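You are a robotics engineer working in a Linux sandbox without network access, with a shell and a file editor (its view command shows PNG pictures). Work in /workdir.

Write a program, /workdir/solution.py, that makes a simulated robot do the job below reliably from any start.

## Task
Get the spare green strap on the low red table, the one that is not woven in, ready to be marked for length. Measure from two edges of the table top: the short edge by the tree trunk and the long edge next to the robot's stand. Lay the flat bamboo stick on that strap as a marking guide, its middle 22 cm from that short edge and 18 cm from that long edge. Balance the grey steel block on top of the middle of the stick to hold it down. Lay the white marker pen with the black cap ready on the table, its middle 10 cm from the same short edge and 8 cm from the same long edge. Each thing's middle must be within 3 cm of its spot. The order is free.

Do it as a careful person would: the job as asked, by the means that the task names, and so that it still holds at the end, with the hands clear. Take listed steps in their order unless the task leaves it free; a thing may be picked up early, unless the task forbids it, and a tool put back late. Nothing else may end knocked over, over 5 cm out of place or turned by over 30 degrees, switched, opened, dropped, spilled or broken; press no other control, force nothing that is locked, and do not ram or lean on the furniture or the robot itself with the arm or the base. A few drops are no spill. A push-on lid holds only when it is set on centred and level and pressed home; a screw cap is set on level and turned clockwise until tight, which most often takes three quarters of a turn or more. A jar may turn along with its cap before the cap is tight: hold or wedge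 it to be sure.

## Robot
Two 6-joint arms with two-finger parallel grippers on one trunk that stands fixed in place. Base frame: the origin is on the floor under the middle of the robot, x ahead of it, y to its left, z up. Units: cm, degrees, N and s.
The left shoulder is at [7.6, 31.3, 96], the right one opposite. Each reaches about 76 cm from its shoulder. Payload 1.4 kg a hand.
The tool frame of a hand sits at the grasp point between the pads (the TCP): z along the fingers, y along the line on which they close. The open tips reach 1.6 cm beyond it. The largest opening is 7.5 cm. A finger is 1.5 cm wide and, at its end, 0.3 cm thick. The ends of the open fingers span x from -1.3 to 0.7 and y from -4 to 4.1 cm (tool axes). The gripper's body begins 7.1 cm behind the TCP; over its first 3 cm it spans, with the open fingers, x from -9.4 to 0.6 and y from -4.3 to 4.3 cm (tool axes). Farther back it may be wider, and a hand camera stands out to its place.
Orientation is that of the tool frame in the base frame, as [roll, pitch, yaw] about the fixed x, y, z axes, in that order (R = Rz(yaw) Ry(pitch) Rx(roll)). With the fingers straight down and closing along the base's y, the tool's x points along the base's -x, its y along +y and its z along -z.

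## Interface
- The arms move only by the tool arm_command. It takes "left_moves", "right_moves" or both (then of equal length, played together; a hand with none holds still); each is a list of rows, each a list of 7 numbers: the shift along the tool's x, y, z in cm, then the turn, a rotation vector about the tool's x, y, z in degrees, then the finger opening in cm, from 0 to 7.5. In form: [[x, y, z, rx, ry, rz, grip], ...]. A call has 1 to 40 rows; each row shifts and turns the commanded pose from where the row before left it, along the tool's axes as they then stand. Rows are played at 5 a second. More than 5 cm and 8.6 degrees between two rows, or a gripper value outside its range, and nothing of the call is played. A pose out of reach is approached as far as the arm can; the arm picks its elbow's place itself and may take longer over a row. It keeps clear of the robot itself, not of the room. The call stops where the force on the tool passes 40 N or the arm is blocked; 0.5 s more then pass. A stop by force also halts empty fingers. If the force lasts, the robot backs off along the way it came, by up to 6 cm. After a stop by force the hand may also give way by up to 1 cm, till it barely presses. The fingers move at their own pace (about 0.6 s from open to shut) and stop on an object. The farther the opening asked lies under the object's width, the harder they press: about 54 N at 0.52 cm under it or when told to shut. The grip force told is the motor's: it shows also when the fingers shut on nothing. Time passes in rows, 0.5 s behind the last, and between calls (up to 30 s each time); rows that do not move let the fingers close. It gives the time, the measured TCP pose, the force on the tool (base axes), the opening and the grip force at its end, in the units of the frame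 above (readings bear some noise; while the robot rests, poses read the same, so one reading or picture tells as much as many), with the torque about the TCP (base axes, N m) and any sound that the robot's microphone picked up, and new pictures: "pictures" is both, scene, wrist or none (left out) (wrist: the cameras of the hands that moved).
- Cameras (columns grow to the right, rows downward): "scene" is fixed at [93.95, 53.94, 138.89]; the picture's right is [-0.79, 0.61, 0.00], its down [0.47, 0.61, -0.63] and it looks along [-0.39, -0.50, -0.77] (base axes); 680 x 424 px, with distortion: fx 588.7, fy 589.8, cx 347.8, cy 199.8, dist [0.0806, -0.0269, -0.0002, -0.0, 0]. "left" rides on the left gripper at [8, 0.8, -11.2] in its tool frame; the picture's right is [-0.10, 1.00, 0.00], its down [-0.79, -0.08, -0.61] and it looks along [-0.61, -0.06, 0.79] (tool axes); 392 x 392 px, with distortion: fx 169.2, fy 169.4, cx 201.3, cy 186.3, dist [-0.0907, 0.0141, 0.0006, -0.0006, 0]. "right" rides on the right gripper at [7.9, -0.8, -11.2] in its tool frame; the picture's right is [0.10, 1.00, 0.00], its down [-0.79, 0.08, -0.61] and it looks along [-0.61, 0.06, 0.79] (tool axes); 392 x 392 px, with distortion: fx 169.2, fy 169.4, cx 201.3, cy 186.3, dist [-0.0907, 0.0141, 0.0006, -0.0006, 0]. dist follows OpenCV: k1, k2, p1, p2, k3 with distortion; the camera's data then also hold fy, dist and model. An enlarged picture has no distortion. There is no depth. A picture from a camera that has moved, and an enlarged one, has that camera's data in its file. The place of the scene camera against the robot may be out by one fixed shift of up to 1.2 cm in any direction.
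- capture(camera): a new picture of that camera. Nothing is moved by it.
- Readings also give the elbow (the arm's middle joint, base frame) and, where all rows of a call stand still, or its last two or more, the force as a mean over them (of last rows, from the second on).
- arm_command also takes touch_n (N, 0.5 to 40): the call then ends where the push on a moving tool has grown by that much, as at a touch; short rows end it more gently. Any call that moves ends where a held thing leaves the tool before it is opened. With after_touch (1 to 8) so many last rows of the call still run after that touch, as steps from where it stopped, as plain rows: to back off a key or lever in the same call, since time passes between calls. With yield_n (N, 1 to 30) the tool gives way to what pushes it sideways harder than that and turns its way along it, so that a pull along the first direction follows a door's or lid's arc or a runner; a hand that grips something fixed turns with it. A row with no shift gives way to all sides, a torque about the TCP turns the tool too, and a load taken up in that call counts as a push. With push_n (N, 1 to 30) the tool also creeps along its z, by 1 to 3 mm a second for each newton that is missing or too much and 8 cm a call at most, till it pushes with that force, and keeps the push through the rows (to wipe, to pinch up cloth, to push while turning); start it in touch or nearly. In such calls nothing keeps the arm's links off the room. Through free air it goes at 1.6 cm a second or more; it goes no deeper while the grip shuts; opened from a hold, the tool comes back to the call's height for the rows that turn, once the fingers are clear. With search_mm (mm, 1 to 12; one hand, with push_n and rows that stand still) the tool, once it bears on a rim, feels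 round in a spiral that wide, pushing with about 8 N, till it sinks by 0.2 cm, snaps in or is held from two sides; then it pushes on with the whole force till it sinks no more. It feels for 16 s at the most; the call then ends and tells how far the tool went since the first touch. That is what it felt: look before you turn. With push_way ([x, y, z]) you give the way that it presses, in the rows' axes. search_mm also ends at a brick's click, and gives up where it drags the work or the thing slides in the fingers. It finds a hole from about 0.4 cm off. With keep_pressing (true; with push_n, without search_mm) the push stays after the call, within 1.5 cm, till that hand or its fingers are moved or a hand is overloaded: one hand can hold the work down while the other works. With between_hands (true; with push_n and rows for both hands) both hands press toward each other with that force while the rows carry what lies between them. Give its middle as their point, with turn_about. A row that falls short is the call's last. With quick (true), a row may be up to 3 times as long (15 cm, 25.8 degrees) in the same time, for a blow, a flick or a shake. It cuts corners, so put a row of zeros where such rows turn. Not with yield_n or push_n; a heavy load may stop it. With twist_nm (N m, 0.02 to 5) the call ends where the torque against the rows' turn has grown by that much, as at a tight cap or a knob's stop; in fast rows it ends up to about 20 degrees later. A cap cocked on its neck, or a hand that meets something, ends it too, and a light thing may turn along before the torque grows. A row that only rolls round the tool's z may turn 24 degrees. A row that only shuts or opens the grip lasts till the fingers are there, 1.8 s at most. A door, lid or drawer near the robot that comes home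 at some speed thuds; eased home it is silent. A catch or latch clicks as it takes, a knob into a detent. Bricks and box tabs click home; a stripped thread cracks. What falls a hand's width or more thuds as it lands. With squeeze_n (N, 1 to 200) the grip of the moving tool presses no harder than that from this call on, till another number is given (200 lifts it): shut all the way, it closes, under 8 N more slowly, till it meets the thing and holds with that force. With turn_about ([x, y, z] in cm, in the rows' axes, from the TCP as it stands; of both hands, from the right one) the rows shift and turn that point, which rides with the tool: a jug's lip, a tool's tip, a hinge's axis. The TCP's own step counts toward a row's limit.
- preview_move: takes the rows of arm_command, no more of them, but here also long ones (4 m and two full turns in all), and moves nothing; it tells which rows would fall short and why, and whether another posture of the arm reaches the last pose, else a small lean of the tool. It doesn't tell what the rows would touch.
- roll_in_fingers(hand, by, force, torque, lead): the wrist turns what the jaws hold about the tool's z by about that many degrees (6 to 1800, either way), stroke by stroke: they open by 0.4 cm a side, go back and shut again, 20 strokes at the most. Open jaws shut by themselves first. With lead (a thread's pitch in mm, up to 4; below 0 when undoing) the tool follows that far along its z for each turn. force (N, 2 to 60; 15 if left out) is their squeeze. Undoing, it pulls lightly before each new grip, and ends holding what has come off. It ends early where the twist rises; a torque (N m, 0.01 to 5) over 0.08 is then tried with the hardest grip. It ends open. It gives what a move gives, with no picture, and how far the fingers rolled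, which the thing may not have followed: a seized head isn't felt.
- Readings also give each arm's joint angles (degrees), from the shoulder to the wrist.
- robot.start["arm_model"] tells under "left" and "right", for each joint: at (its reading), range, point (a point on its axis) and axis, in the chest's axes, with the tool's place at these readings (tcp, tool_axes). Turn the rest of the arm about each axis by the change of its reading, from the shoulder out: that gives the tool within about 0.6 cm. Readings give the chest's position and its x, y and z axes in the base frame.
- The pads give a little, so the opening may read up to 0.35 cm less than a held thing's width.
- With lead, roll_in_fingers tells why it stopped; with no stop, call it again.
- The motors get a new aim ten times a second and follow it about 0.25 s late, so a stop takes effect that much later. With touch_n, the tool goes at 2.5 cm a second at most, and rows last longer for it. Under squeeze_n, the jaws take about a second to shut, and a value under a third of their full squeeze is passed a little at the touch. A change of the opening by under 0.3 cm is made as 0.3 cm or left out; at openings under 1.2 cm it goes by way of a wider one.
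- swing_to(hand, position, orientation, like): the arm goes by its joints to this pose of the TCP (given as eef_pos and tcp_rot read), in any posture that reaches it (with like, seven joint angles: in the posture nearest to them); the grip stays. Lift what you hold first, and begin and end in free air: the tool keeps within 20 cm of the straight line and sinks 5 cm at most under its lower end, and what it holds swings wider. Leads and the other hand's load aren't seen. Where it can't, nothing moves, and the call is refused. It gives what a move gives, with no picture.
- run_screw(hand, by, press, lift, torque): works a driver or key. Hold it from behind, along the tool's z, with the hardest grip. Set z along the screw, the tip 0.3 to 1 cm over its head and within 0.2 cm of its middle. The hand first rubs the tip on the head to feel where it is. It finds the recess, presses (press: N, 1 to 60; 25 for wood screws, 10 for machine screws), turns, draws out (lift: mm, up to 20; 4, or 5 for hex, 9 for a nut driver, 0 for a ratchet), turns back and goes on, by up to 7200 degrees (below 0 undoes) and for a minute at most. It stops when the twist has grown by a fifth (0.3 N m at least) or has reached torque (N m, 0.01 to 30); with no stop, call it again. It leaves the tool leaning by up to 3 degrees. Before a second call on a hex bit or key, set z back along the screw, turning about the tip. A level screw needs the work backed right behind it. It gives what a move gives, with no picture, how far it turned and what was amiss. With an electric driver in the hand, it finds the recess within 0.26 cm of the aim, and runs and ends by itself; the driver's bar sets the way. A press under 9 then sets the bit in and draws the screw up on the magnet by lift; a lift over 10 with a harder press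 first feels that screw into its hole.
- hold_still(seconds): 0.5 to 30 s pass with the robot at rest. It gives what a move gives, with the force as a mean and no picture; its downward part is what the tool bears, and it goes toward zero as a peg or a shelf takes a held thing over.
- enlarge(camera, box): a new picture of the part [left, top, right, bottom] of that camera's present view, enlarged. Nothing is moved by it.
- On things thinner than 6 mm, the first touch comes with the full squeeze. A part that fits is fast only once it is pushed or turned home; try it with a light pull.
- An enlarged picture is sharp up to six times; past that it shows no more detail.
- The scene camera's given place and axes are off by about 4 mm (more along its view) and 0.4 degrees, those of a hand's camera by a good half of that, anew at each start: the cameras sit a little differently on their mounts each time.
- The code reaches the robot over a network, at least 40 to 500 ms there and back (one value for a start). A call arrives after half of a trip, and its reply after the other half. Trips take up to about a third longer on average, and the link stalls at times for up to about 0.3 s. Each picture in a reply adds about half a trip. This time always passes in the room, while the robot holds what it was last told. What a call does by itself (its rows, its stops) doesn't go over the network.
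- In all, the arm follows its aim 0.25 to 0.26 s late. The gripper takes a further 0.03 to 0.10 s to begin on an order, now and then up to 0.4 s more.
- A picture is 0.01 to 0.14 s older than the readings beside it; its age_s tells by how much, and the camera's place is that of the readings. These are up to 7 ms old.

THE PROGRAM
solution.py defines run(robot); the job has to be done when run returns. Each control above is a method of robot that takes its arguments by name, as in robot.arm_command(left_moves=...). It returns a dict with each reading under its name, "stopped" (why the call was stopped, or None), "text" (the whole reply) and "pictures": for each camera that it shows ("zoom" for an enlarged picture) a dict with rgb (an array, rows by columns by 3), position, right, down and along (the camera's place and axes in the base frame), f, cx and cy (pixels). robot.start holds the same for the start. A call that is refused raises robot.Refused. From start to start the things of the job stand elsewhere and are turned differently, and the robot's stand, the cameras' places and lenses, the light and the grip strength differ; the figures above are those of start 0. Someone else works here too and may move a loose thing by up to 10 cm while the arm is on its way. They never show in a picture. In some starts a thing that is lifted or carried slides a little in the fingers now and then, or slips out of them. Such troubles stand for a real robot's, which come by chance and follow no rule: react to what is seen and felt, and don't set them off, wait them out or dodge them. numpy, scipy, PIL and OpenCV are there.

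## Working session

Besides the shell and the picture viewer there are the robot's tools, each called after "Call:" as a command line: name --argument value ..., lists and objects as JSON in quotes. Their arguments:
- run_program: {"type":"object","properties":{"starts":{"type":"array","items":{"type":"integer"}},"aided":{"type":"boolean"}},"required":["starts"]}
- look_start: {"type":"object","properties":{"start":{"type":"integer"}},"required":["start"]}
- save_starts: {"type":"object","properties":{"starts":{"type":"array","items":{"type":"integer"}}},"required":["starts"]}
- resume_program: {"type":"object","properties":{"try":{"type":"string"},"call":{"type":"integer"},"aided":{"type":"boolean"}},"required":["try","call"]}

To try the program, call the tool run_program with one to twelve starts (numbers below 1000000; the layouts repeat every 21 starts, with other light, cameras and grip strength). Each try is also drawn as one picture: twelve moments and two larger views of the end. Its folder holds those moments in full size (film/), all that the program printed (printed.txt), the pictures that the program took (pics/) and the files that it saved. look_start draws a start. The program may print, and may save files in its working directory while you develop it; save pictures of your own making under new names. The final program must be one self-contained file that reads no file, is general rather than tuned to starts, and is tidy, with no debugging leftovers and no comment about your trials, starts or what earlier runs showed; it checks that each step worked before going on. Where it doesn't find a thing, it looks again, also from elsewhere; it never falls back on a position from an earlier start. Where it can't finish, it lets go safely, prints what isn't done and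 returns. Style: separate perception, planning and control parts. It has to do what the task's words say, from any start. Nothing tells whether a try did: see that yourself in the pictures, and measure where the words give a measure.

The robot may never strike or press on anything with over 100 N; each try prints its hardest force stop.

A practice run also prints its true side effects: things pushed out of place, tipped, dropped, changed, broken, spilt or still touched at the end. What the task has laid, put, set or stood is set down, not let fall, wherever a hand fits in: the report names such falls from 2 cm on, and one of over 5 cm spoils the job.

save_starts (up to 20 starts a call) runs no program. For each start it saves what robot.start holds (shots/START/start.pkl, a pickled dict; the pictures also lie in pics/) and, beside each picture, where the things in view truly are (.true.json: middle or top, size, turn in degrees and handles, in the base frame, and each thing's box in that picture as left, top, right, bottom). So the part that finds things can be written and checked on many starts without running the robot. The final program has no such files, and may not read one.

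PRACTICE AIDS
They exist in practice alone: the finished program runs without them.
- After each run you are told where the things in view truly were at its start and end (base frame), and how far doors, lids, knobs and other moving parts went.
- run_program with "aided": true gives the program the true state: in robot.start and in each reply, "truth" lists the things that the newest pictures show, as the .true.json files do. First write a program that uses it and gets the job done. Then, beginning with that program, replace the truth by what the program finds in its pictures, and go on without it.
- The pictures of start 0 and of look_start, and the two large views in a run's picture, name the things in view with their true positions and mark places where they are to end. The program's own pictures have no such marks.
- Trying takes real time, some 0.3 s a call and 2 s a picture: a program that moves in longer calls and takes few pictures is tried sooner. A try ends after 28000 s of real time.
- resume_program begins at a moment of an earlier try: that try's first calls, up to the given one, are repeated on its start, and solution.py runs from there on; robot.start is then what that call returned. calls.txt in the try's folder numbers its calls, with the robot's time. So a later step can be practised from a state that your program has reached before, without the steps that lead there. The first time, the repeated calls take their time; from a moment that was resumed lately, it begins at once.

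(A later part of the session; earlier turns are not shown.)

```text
truly, at the start (base frame, cm): bamboo packing stick middle [56.6, 4.8, 52.3], turned -180.0 degrees; red table top top [55.0, -20.0, 52.0], turned 88.0 degrees; steel weight middle [37.6, -1.2, 53.2], turned 90.0 degrees; marker pen middle [35.4, -41.7, 52.9], turned 90.0 degrees; spare strap on the red table middle [49.5, -10.3, 52.1], its own corners [[36.2, -15.7, 52.0], [60.9, -7.4, 52.0], [73.4, -0.4, 52.3], [24.5, -16.7, 52.4]], 100% lying open; second long strap on the red table middle [58.7, -30.8, 52.1], its own corners [[34.4, -35.6, 52.0], [83.4, -29.1, 52.3], [78.7, -27.9, 52.1], [50.7, -30.5, 52.1]], 100% lying open; low table middle [55.0, -20.0, 26.0], turned 88.0 degrees; fourth long strap on the red table middle [61.1, -26.6, 52.1], its own corners [[37.5, -28.4, 52.1], [84.8, -26.4, 51.9], [84.8, -24.9, 51.9], [37.4, -26.9, 52.1]], 100% lying open; far cross strap on the red table middle [61.8, -33.8, 52.2], its own corners [[63.4, -46.5, 52.0], [62.4, -23.7, 52.2], [59.2, -7.0, 52.2], [60.7, -60.6, 52.7]], 100% lying open; first long strap on the red table middle [62.6, -32.0, 52.1], its own corners [[39.7, -35.3, 52.0], [85.7, -30.3, 51.5], [85.6, -28.8, 51.5], [39.5, -33.8, 52.0]], 100% lying open; third long strap on the red table middle [64.2, -28.4, 52.6], its own corners [[42.4, -30.6, 52.7], [86.2, -28.8, 52.8], [76.5, -27.0, 52.8], [49.3, -28.3, 52.7]], 100% lying open; middle cross strap on the red table middle [64.8, -30.7, 52.1], its own corners [[65.9, -50.3, 52.1], [64.8, -11.1, 52.3], [63.4, -11.1, 52.3], [64.4, -50.3, 52.1]], 100% lying open; near cross strap on the red table middle [68.0, -27.9, 52.3], its own corners [[70.5, -46.7, 52.1], [67.1, -8.3, 52.2], [64.2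, -1.8, 54.1], [69.1, -54.5, 52.9]], 100% lying open
truly, at the end (base frame, cm): bamboo packing stick middle [51.3, -10.5, 52.4], turned 18.0 degrees; red table top top [55.0, -20.0, 52.0], turned 88.0 degrees; steel weight middle [51.8, -10.1, 54.0], turned 17.0 degrees; marker pen middle [41.5, 1.8, 52.9], turned -122.0 degrees; spare strap on the red table middle [49.5, -10.3, 52.1], its own corners [[36.2, -15.7, 52.0], [60.9, -7.4, 52.0], [73.4, -0.4, 52.3], [24.5, -16.7, 52.4]], 100% lying open; second long strap on the red table middle [58.7, -30.8, 52.1], its own corners [[34.4, -35.6, 52.1], [83.4, -29.1, 52.3], [78.7, -27.9, 52.1], [50.7, -30.5, 52.1]], 100% lying open; far cross strap on the red table middle [61.8, -33.8, 52.2], its own corners [[63.4, -46.5, 52.0], [62.4, -23.7, 52.2], [59.2, -7.0, 52.1], [60.7, -60.6, 52.7]], 100% lying open; fourth long strap on the red table middle [61.1, -26.6, 52.1], its own corners [[37.5, -28.4, 52.1], [84.8, -26.4, 51.9], [84.8, -24.9, 51.9], [37.4, -26.9, 52.1]], 100% lying open; first long strap on the red table middle [62.6, -32.0, 52.1], its own corners [[39.7, -35.3, 52.0], [85.7, -30.3, 51.5], [85.6, -28.8, 51.5], [39.5, -33.8, 52.0]], 100% lying open; low table middle [55.0, -20.0, 26.0], turned 88.0 degrees; third long strap on the red table middle [64.2, -28.4, 52.6], its own corners [[42.4, -30.6, 52.7], [86.2, -28.8, 52.8], [76.5, -27.0, 52.8], [49.3, -28.3, 52.7]], 100% lying open; middle cross strap on the red table middle [64.8, -30.7, 52.1], its own corners [[65.9, -50.3, 52.1], [64.8, -11.1, 52.3], [63.4, -11.1, 52.3], [64.4, -50.3, 52.1]], 100% lying open; near cross strap on the red table middle [68.0, -27.9, 52.3], its own corners [[70.5, -46.7, 52.1], [67.1, -8.3, 52.2], [64.2, -1.8, 54.1],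 [69.1, -54.5, 52.9]], 100% lying open
Done: the stick lies on the spare strap, the block is balanced on it and the pen lies ready.

start 217: the program ran to its end; ended at 260 s after 144 calls; force stops 0; side effects: none; picture: runs/028_start217/film.png
truly, at the start (base frame, cm): bamboo packing stick middle [46.6, 12.0, 52.3], turned -180.0 degrees; red table top top [50.0, -10.0, 52.0], turned 88.0 degrees; steel weight middle [33.9, -2.2, 53.3], turned 90.0 degrees; marker pen middle [44.4, -34.4, 52.9], turned 90.0 degrees; spare strap on the red table middle [44.5, -0.3, 52.1], its own corners [[31.2, -5.7, 52.0], [55.9, 2.6, 52.0], [68.4, 9.6, 52.3], [19.5, -6.7, 52.5]], 100% lying open; second long strap on the red table middle [53.7, -20.8, 52.1], its own corners [[29.4, -25.6, 52.1], [78.4, -19.1, 52.3], [73.7, -17.9, 52.1], [45.7, -20.5, 52.1]], 100% lying open; low table middle [50.0, -10.0, 26.0], turned 88.0 degrees; fourth long strap on the red table middle [56.1, -16.5, 52.1], its own corners [[32.5, -18.4, 52.1], [79.8, -16.3, 51.9], [79.8, -14.8, 51.9], [32.5, -16.9, 52.1]], 100% lying open; third long strap on the red table middle [59.2, -18.3, 52.6], its own corners [[37.4, -20.6, 52.7], [81.2, -18.8, 52.8], [71.5, -17.0, 52.8], [44.3, -18.3, 52.7]], 100% lying open; first long strap on the red table middle [57.6, -21.9, 52.1], its own corners [[34.7, -25.3, 52.0], [80.7, -20.3, 51.5], [80.6, -18.8, 51.5], [34.6, -23.8, 52.0]], 100% lying open; far cross strap on the red table middle [56.8, -23.8, 52.2], its own corners [[58.4, -36.5, 52.0], [57.4, -13.7, 52.2], [54.2, 3.0, 52.2], [55.7, -50.6, 52.7]], 100% lying open; middle cross strap on the red table middle [59.8, -20.7, 52.1], its own corners [[60.9, -40.3, 52.1], [59.8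, -1.0, 52.3], [58.4, -1.1, 52.3], [59.4, -40.3, 52.1]], 100% lying open; near cross strap on the red table middle [63.0, -17.9, 52.3], its own corners [[65.5, -36.6, 52.1], [62.1, 1.7, 52.2], [59.2, 8.2, 54.1], [64.1, -44.5, 52.9]], 100% lying open
truly, at the end (base frame, cm): bamboo packing stick middle [46.1, -0.6, 52.4], turned -161.0 degrees; red table top top [50.0, -10.0, 52.0], turned 88.0 degrees; steel weight middle [46.3, -0.4, 54.0], turned 20.0 degrees; marker pen middle [36.9, 12.4, 52.9], turned -121.0 degrees; spare strap on the red table middle [44.6, -0.2, 52.1], its own corners [[31.3, -5.7, 52.0], [56.0, 2.6, 52.0], [68.5, 9.6, 52.3], [19.5, -6.6, 52.4]], 100% lying open; second long strap on the red table middle [53.7, -20.8, 52.1], its own corners [[29.4, -25.6, 52.1], [78.4, -19.1, 52.3], [73.7, -17.9, 52.1], [45.7, -20.5, 52.1]], 100% lying open; far cross strap on the red table middle [56.8, -23.8, 52.2], its own corners [[58.4, -36.5, 52.0], [57.4, -13.7, 52.2], [54.3, 3.0, 52.1], [55.7, -50.5, 52.7]], 100% lying open; fourth long strap on the red table middle [56.1, -16.5, 52.1], its own corners [[32.5, -18.4, 52.1], [79.8, -16.3, 51.9], [79.8, -14.8, 51.9], [32.5, -16.9, 52.1]], 100% lying open; first long strap on the red table middle [57.6, -21.9, 52.1], its own corners [[34.7, -25.3, 52.0], [80.7, -20.3, 51.5], [80.6, -18.8, 51.5], [34.6, -23.8, 52.0]], 100% lying open; third long strap on the red table middle [59.2, -18.3, 52.6], its own corners [[37.4, -20.6, 52.7], [81.2, -18.8, 52.8], [71.5, -17.0, 52.8], [44.3, -18.3, 52.6]], 100% lying open; middle cross strap on the red table middle [59.8, -20.7, 52.1], its own corners [[60.9, -40.3, 52.1], [59.8, -1.0, 52.3], [58.4, -1.1, 52.3], [59.4, -40.3, 52.1]], 100% lying open; low table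 middle [50.0, -10.0, 26.0], turned 88.0 degrees; near cross strap on the red table middle [63.0, -17.9, 52.3], its own corners [[65.5, -36.6, 52.1], [62.1, 1.7, 52.2], [59.2, 8.2, 54.1], [64.1, -44.5, 52.9]], 100% lying open
Done: the stick lies on the spare strap, the block is balanced on it and the pen lies ready.

start 218: the program ran to its end; ended at 216 s after 114 calls; force stops 0; side effects: none; picture: runs/028_start218/film.png
truly, at the start (base frame, cm): bamboo packing stick middle [65.0, 16.1, 52.3], turned -180.0 degrees; red table top top [55.0, -5.0, 52.0], turned 88.0 degrees; steel weight middle [38.4, 15.7, 53.2], turned 90.0 degrees; marker pen middle [55.1, -26.3, 52.9], turned 90.0 degrees; spare strap on the red table middle [49.5, 4.7, 52.1], its own corners [[36.2, -0.7, 52.0], [60.9, 7.6, 52.0], [73.4, 14.6, 52.3], [24.5, -1.7, 52.4]], 100% lying open; second long strap on the red table middle [58.7, -15.8, 52.1], its own corners [[34.4, -20.6, 52.1], [83.4, -14.1, 52.3], [78.7, -12.9, 52.1], [50.7, -15.5, 52.1]], 100% lying open; low table middle [55.0, -5.0, 26.0], turned 88.0 degrees; fourth long strap on the red table middle [61.1, -11.6, 52.1], its own corners [[37.5, -13.4, 52.1], [84.8, -11.4, 51.9], [84.8, -9.9, 51.9], [37.4, -11.9, 52.1]], 100% lying open; far cross strap on the red table middle [61.8, -18.8, 52.2], its own corners [[63.4, -31.5, 52.0], [62.4, -8.7, 52.2], [59.2, 8.0, 52.2], [60.7, -45.6, 52.7]], 100% lying open; first long strap on the red table middle [62.6, -17.0, 52.1], its own corners [[39.7, -20.3, 52.0], [85.7, -15.3, 51.5], [85.6, -13.8, 51.5], [39.5, -18.8, 52.0]], 100% lying open; third long strap on the red table middle [64.2, -13.4, 52.6], its own corners [[42.4, -15.6, 52.7], [86.2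, -13.8, 52.8], [76.5, -12.0, 52.8], [49.3, -13.3, 52.7]], 100% lying open; middle cross strap on the red table middle [64.8, -15.7, 52.1], its own corners [[65.9, -35.3, 52.1], [64.8, 3.9, 52.3], [63.4, 3.9, 52.3], [64.4, -35.3, 52.1]], 100% lying open; near cross strap on the red table middle [68.0, -12.9, 52.3], its own corners [[70.5, -31.7, 52.1], [67.1, 6.7, 52.2], [64.2, 13.2, 54.1], [69.1, -39.5, 52.9]], 100% lying open
truly, at the end (base frame, cm): bamboo packing stick middle [50.8, 4.3, 52.4], turned -161.0 degrees; red table top top [55.0, -5.0, 52.0], turned 88.0 degrees; steel weight middle [50.8, 4.2, 54.0], turned -161.0 degrees; marker pen middle [41.5, 16.1, 52.9], turned 60.0 degrees; spare strap on the red table middle [49.6, 4.7, 52.1], its own corners [[36.4, -0.9, 52.0], [61.0, 7.6, 52.0], [73.5, 14.7, 52.3], [24.6, -2.0, 52.4]], 100% lying open; second long strap on the red table middle [58.7, -15.8, 52.1], its own corners [[34.4, -20.6, 52.1], [83.4, -14.1, 52.3], [78.7, -12.9, 52.1], [50.7, -15.5, 52.1]], 100% lying open; far cross strap on the red table middle [61.8, -18.8, 52.2], its own corners [[63.4, -31.5, 52.0], [62.4, -8.7, 52.2], [59.2, 8.0, 52.1], [60.7, -45.6, 52.7]], 100% lying open; fourth long strap on the red table middle [61.1, -11.6, 52.1], its own corners [[37.5, -13.4, 52.1], [84.8, -11.4, 51.9], [84.8, -9.9, 51.9], [37.4, -11.9, 52.1]], 100% lying open; first long strap on the red table middle [62.6, -17.0, 52.1], its own corners [[39.7, -20.3, 52.0], [85.7, -15.3, 51.5], [85.6, -13.8, 51.5], [39.5, -18.8, 52.0]], 100% lying open; low table middle [55.0, -5.0, 26.0], turned 88.0 degrees; third long strap on the red table middle [64.2, -13.4, 52.6], its own corners [[42.4, -15.6, 52.7], [86.2, -13.8, 52.8], [76.5, -12.0,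 52.8], [49.3, -13.3, 52.7]], 100% lying open; middle cross strap on the red table middle [64.8, -15.7, 52.1], its own corners [[65.9, -35.3, 52.1], [64.8, 3.9, 52.3], [63.4, 3.9, 52.3], [64.4, -35.3, 52.1]], 100% lying open; near cross strap on the red table middle [68.0, -12.9, 52.3], its own corners [[70.5, -31.7, 52.1], [67.1, 6.7, 52.2], [64.2, 13.2, 54.1], [69.1, -39.5, 52.9]], 100% lying open
Done: the stick lies on the spare strap, the block is balanced on it and the pen lies ready.

start 219: the program ran to its end; ended at 245 s after 144 calls; force stops 0; side effects: none; picture: runs/028_start219/film.png
truly, at the start (base frame, cm): bamboo packing stick middle [41.5, 15.2, 52.3], turned 180.0 degrees; red table top top [50.0, -10.0, 52.0], turned 88.0 degrees; steel weight middle [36.7, 3.8, 53.3], turned 90.0 degrees; marker pen middle [34.5, -32.6, 52.9], turned 90.0 degrees; spare strap on the red table middle [44.5, -0.3, 52.1], its own corners [[31.2, -5.7, 52.0], [55.9, 2.6, 52.1], [68.4, 9.6, 52.3], [19.5, -6.7, 52.4]], 100% lying open; low table middle [50.0, -10.0, 26.0], turned 88.0 degrees; second long strap on the red table middle [53.7, -20.8, 52.1], its own corners [[29.4, -25.6, 52.1], [78.4, -19.1, 52.3], [73.7, -17.9, 52.1], [45.7, -20.5, 52.1]], 100% lying open; fourth long strap on the red table middle [56.1, -16.6, 52.1], its own corners [[32.5, -18.4, 52.1], [79.8, -16.4, 51.9], [79.8, -14.9, 51.9], [32.4, -16.9, 52.1]], 100% lying open; third long strap on the red table middle [59.2, -18.4, 52.6], its own corners [[37.4, -20.6, 52.7], [81.2, -18.8, 52.8], [71.5, -17.0, 52.8], [44.3, -18.3, 52.7]], 100% lying open; first long strap on the red table middle [57.6, -22.0, 52.1], its own corners [[34.7, -25.3, 52.0], [80.7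, -20.3, 51.5], [80.6, -18.8, 51.5], [34.5, -23.8, 52.0]], 100% lying open; far cross strap on the red table middle [56.8, -23.8, 52.2], its own corners [[58.4, -36.5, 52.0], [57.4, -13.7, 52.2], [54.2, 3.0, 52.2], [55.7, -50.6, 52.7]], 100% lying open; middle cross strap on the red table middle [59.8, -20.7, 52.1], its own corners [[60.9, -40.3, 52.1], [59.8, -1.1, 52.3], [58.4, -1.1, 52.3], [59.4, -40.3, 52.1]], 100% lying open; near cross strap on the red table middle [63.0, -17.9, 52.3], its own corners [[65.5, -36.7, 52.1], [62.1, 1.7, 52.2], [59.2, 8.2, 54.1], [64.1, -44.5, 52.9]], 100% lying open
truly, at the end (base frame, cm): bamboo packing stick middle [46.2, -0.6, 52.4], turned -162.0 degrees; red table top top [50.0, -10.0, 52.0], turned 88.0 degrees; steel weight middle [46.4, -0.3, 54.0], turned 19.0 degrees; marker pen middle [36.8, 12.1, 52.9], turned -122.0 degrees; spare strap on the red table middle [44.6, -0.2, 52.1], its own corners [[31.3, -5.7, 52.0], [56.0, 2.6, 52.0], [68.5, 9.6, 52.3], [19.6, -6.6, 52.4]], 100% lying open; second long strap on the red table middle [53.7, -20.8, 52.1], its own corners [[29.4, -25.5, 52.1], [78.3, -19.1, 52.2], [73.7, -17.9, 52.1], [45.7, -20.5, 52.1]], 100% lying open; far cross strap on the red table middle [56.8, -23.8, 52.2], its own corners [[58.4, -36.4, 52.0], [57.4, -13.6, 52.2], [54.3, 3.0, 52.1], [55.6, -50.5, 52.7]], 100% lying open; fourth long strap on the red table middle [56.1, -16.5, 52.1], its own corners [[32.5, -18.4, 52.1], [79.8, -16.4, 51.9], [79.8, -14.9, 51.9], [32.4, -16.9, 52.1]], 100% lying open; first long strap on the red table middle [57.6, -21.9, 52.1], its own corners [[34.7, -25.2, 52.0], [80.7, -20.3, 51.5], [80.6, -18.8, 51.5], [34.5, -23.7, 52.0]], 100% lying open; third long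 strap on the red table middle [59.2, -18.3, 52.6], its own corners [[37.4, -20.5, 52.7], [81.2, -18.8, 52.8], [71.5, -17.0, 52.8], [44.3, -18.3, 52.6]], 100% lying open; low table middle [50.0, -10.0, 26.0], turned 88.0 degrees; middle cross strap on the red table middle [59.8, -20.7, 52.1], its own corners [[60.9, -40.3, 52.1], [59.9, -1.0, 52.3], [58.4, -1.1, 52.3], [59.4, -40.3, 52.1]], 100% lying open; near cross strap on the red table middle [63.0, -17.9, 52.3], its own corners [[65.5, -36.6, 52.1], [62.1, 1.7, 52.2], [59.3, 8.2, 54.1], [64.1, -44.4, 52.9]], 100% lying open
Done: the stick lies on the spare strap, the block is balanced on it and the pen lies ready.

start 220: the program ran to its end; ended at 331 s after 171 calls; force stops 0; side effects: none; picture: runs/028_start220/film.png
truly, at the start (base frame, cm): bamboo packing stick middle [59.8, 3.6, 52.3], turned -180.0 degrees; red table top top [55.0, -20.0, 52.0], turned 88.0 degrees; steel weight middle [43.4, -7.9, 53.3], turned 90.0 degrees; marker pen middle [35.6, -38.1, 52.9], turned 90.0 degrees; spare strap on the red table middle [49.5, -10.3, 52.1], its own corners [[36.2, -15.7, 52.0], [60.9, -7.4, 52.1], [73.4, -0.4, 52.3], [24.5, -16.7, 52.4]], 100% lying open; second long strap on the red table middle [58.7, -30.8, 52.1], its own corners [[34.4, -35.6, 52.0], [83.4, -29.1, 52.3], [78.7, -27.9, 52.1], [50.7, -30.5, 52.1]], 100% lying open; fourth long strap on the red table middle [61.1, -26.6, 52.1], its own corners [[37.5, -28.4, 52.1], [84.8, -26.4, 51.9], [84.8, -24.9, 51.9], [37.4, -26.9, 52.1]], 100% lying open; low table middle [55.0, -20.0, 26.0], turned 88.0 degrees; third long strap on the red table middle [64.2, -28.4, 52.6], its own corners [[42.4, -30.6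, 52.7], [86.2, -28.8, 52.8], [76.5, -27.0, 52.8], [49.3, -28.3, 52.7]], 100% lying open; first long strap on the red table middle [62.6, -32.0, 52.1], its own corners [[39.7, -35.3, 52.0], [85.7, -30.3, 51.5], [85.6, -28.8, 51.5], [39.5, -33.8, 52.0]], 100% lying open; far cross strap on the red table middle [61.8, -33.8, 52.2], its own corners [[63.4, -46.5, 52.0], [62.4, -23.7, 52.2], [59.2, -7.0, 52.2], [60.7, -60.6, 52.7]], 100% lying open; middle cross strap on the red table middle [64.8, -30.7, 52.1], its own corners [[65.9, -50.3, 52.1], [64.8, -11.1, 52.3], [63.4, -11.1, 52.3], [64.4, -50.3, 52.1]], 100% lying open; near cross strap on the red table middle [68.0, -27.9, 52.3], its own corners [[70.5, -46.7, 52.1], [67.1, -8.3, 52.2], [64.2, -1.8, 54.1], [69.1, -54.5, 52.9]], 100% lying open
truly, at the end (base frame, cm): bamboo packing stick middle [51.5, -10.4, 52.4], turned -161.0 degrees; red table top top [55.0, -20.0, 52.0], turned 88.0 degrees; steel weight middle [51.6, -10.2, 54.0], turned 21.0 degrees; marker pen middle [42.2, 2.0, 52.9], turned 59.0 degrees; spare strap on the red table middle [49.7, -10.2, 52.1], its own corners [[36.4, -15.6, 52.0], [61.1, -7.4, 52.0], [73.7, -0.4, 52.3], [24.6, -16.5, 52.4]], 100% lying open; second long strap on the red table middle [58.7, -30.8, 52.1], its own corners [[34.4, -35.6, 52.1], [83.4, -29.1, 52.3], [78.7, -27.9, 52.1], [50.7, -30.5, 52.1]], 100% lying open; far cross strap on the red table middle [61.9, -33.8, 52.2], its own corners [[63.4, -46.5, 52.0], [62.4, -23.7, 52.2], [59.4, -7.0, 52.1], [60.7, -60.6, 52.7]], 100% lying open; fourth long strap on the red table middle [61.1, -26.6, 52.1], its own corners [[37.5, -28.4, 52.1], [84.8, -26.4, 51.9], [84.8, -24.9, 51.9], [37.5, -26.9, 52.1]], 100%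 lying open; first long strap on the red table middle [62.6, -32.0, 52.1], its own corners [[39.7, -35.3, 52.0], [85.7, -30.3, 51.5], [85.6, -28.8, 51.5], [39.5, -33.8, 52.0]], 100% lying open; low table middle [55.0, -20.0, 26.0], turned 88.0 degrees; third long strap on the red table middle [64.2, -28.4, 52.6], its own corners [[42.4, -30.6, 52.7], [86.2, -28.8, 52.8], [76.5, -27.0, 52.8], [49.3, -28.3, 52.7]], 100% lying open; middle cross strap on the red table middle [64.8, -30.7, 52.1], its own corners [[65.9, -50.3, 52.1], [64.8, -11.1, 52.3], [63.4, -11.1, 52.3], [64.4, -50.3, 52.1]], 100% lying open; near cross strap on the red table middle [68.0, -27.9, 52.3], its own corners [[70.5, -46.7, 52.1], [67.1, -8.3, 52.2], [64.2, -1.8, 54.1], [69.1, -54.5, 52.9]], 100% lying open
Done: the stick lies on the spare strap, the block is balanced on it and the pen lies ready.
```

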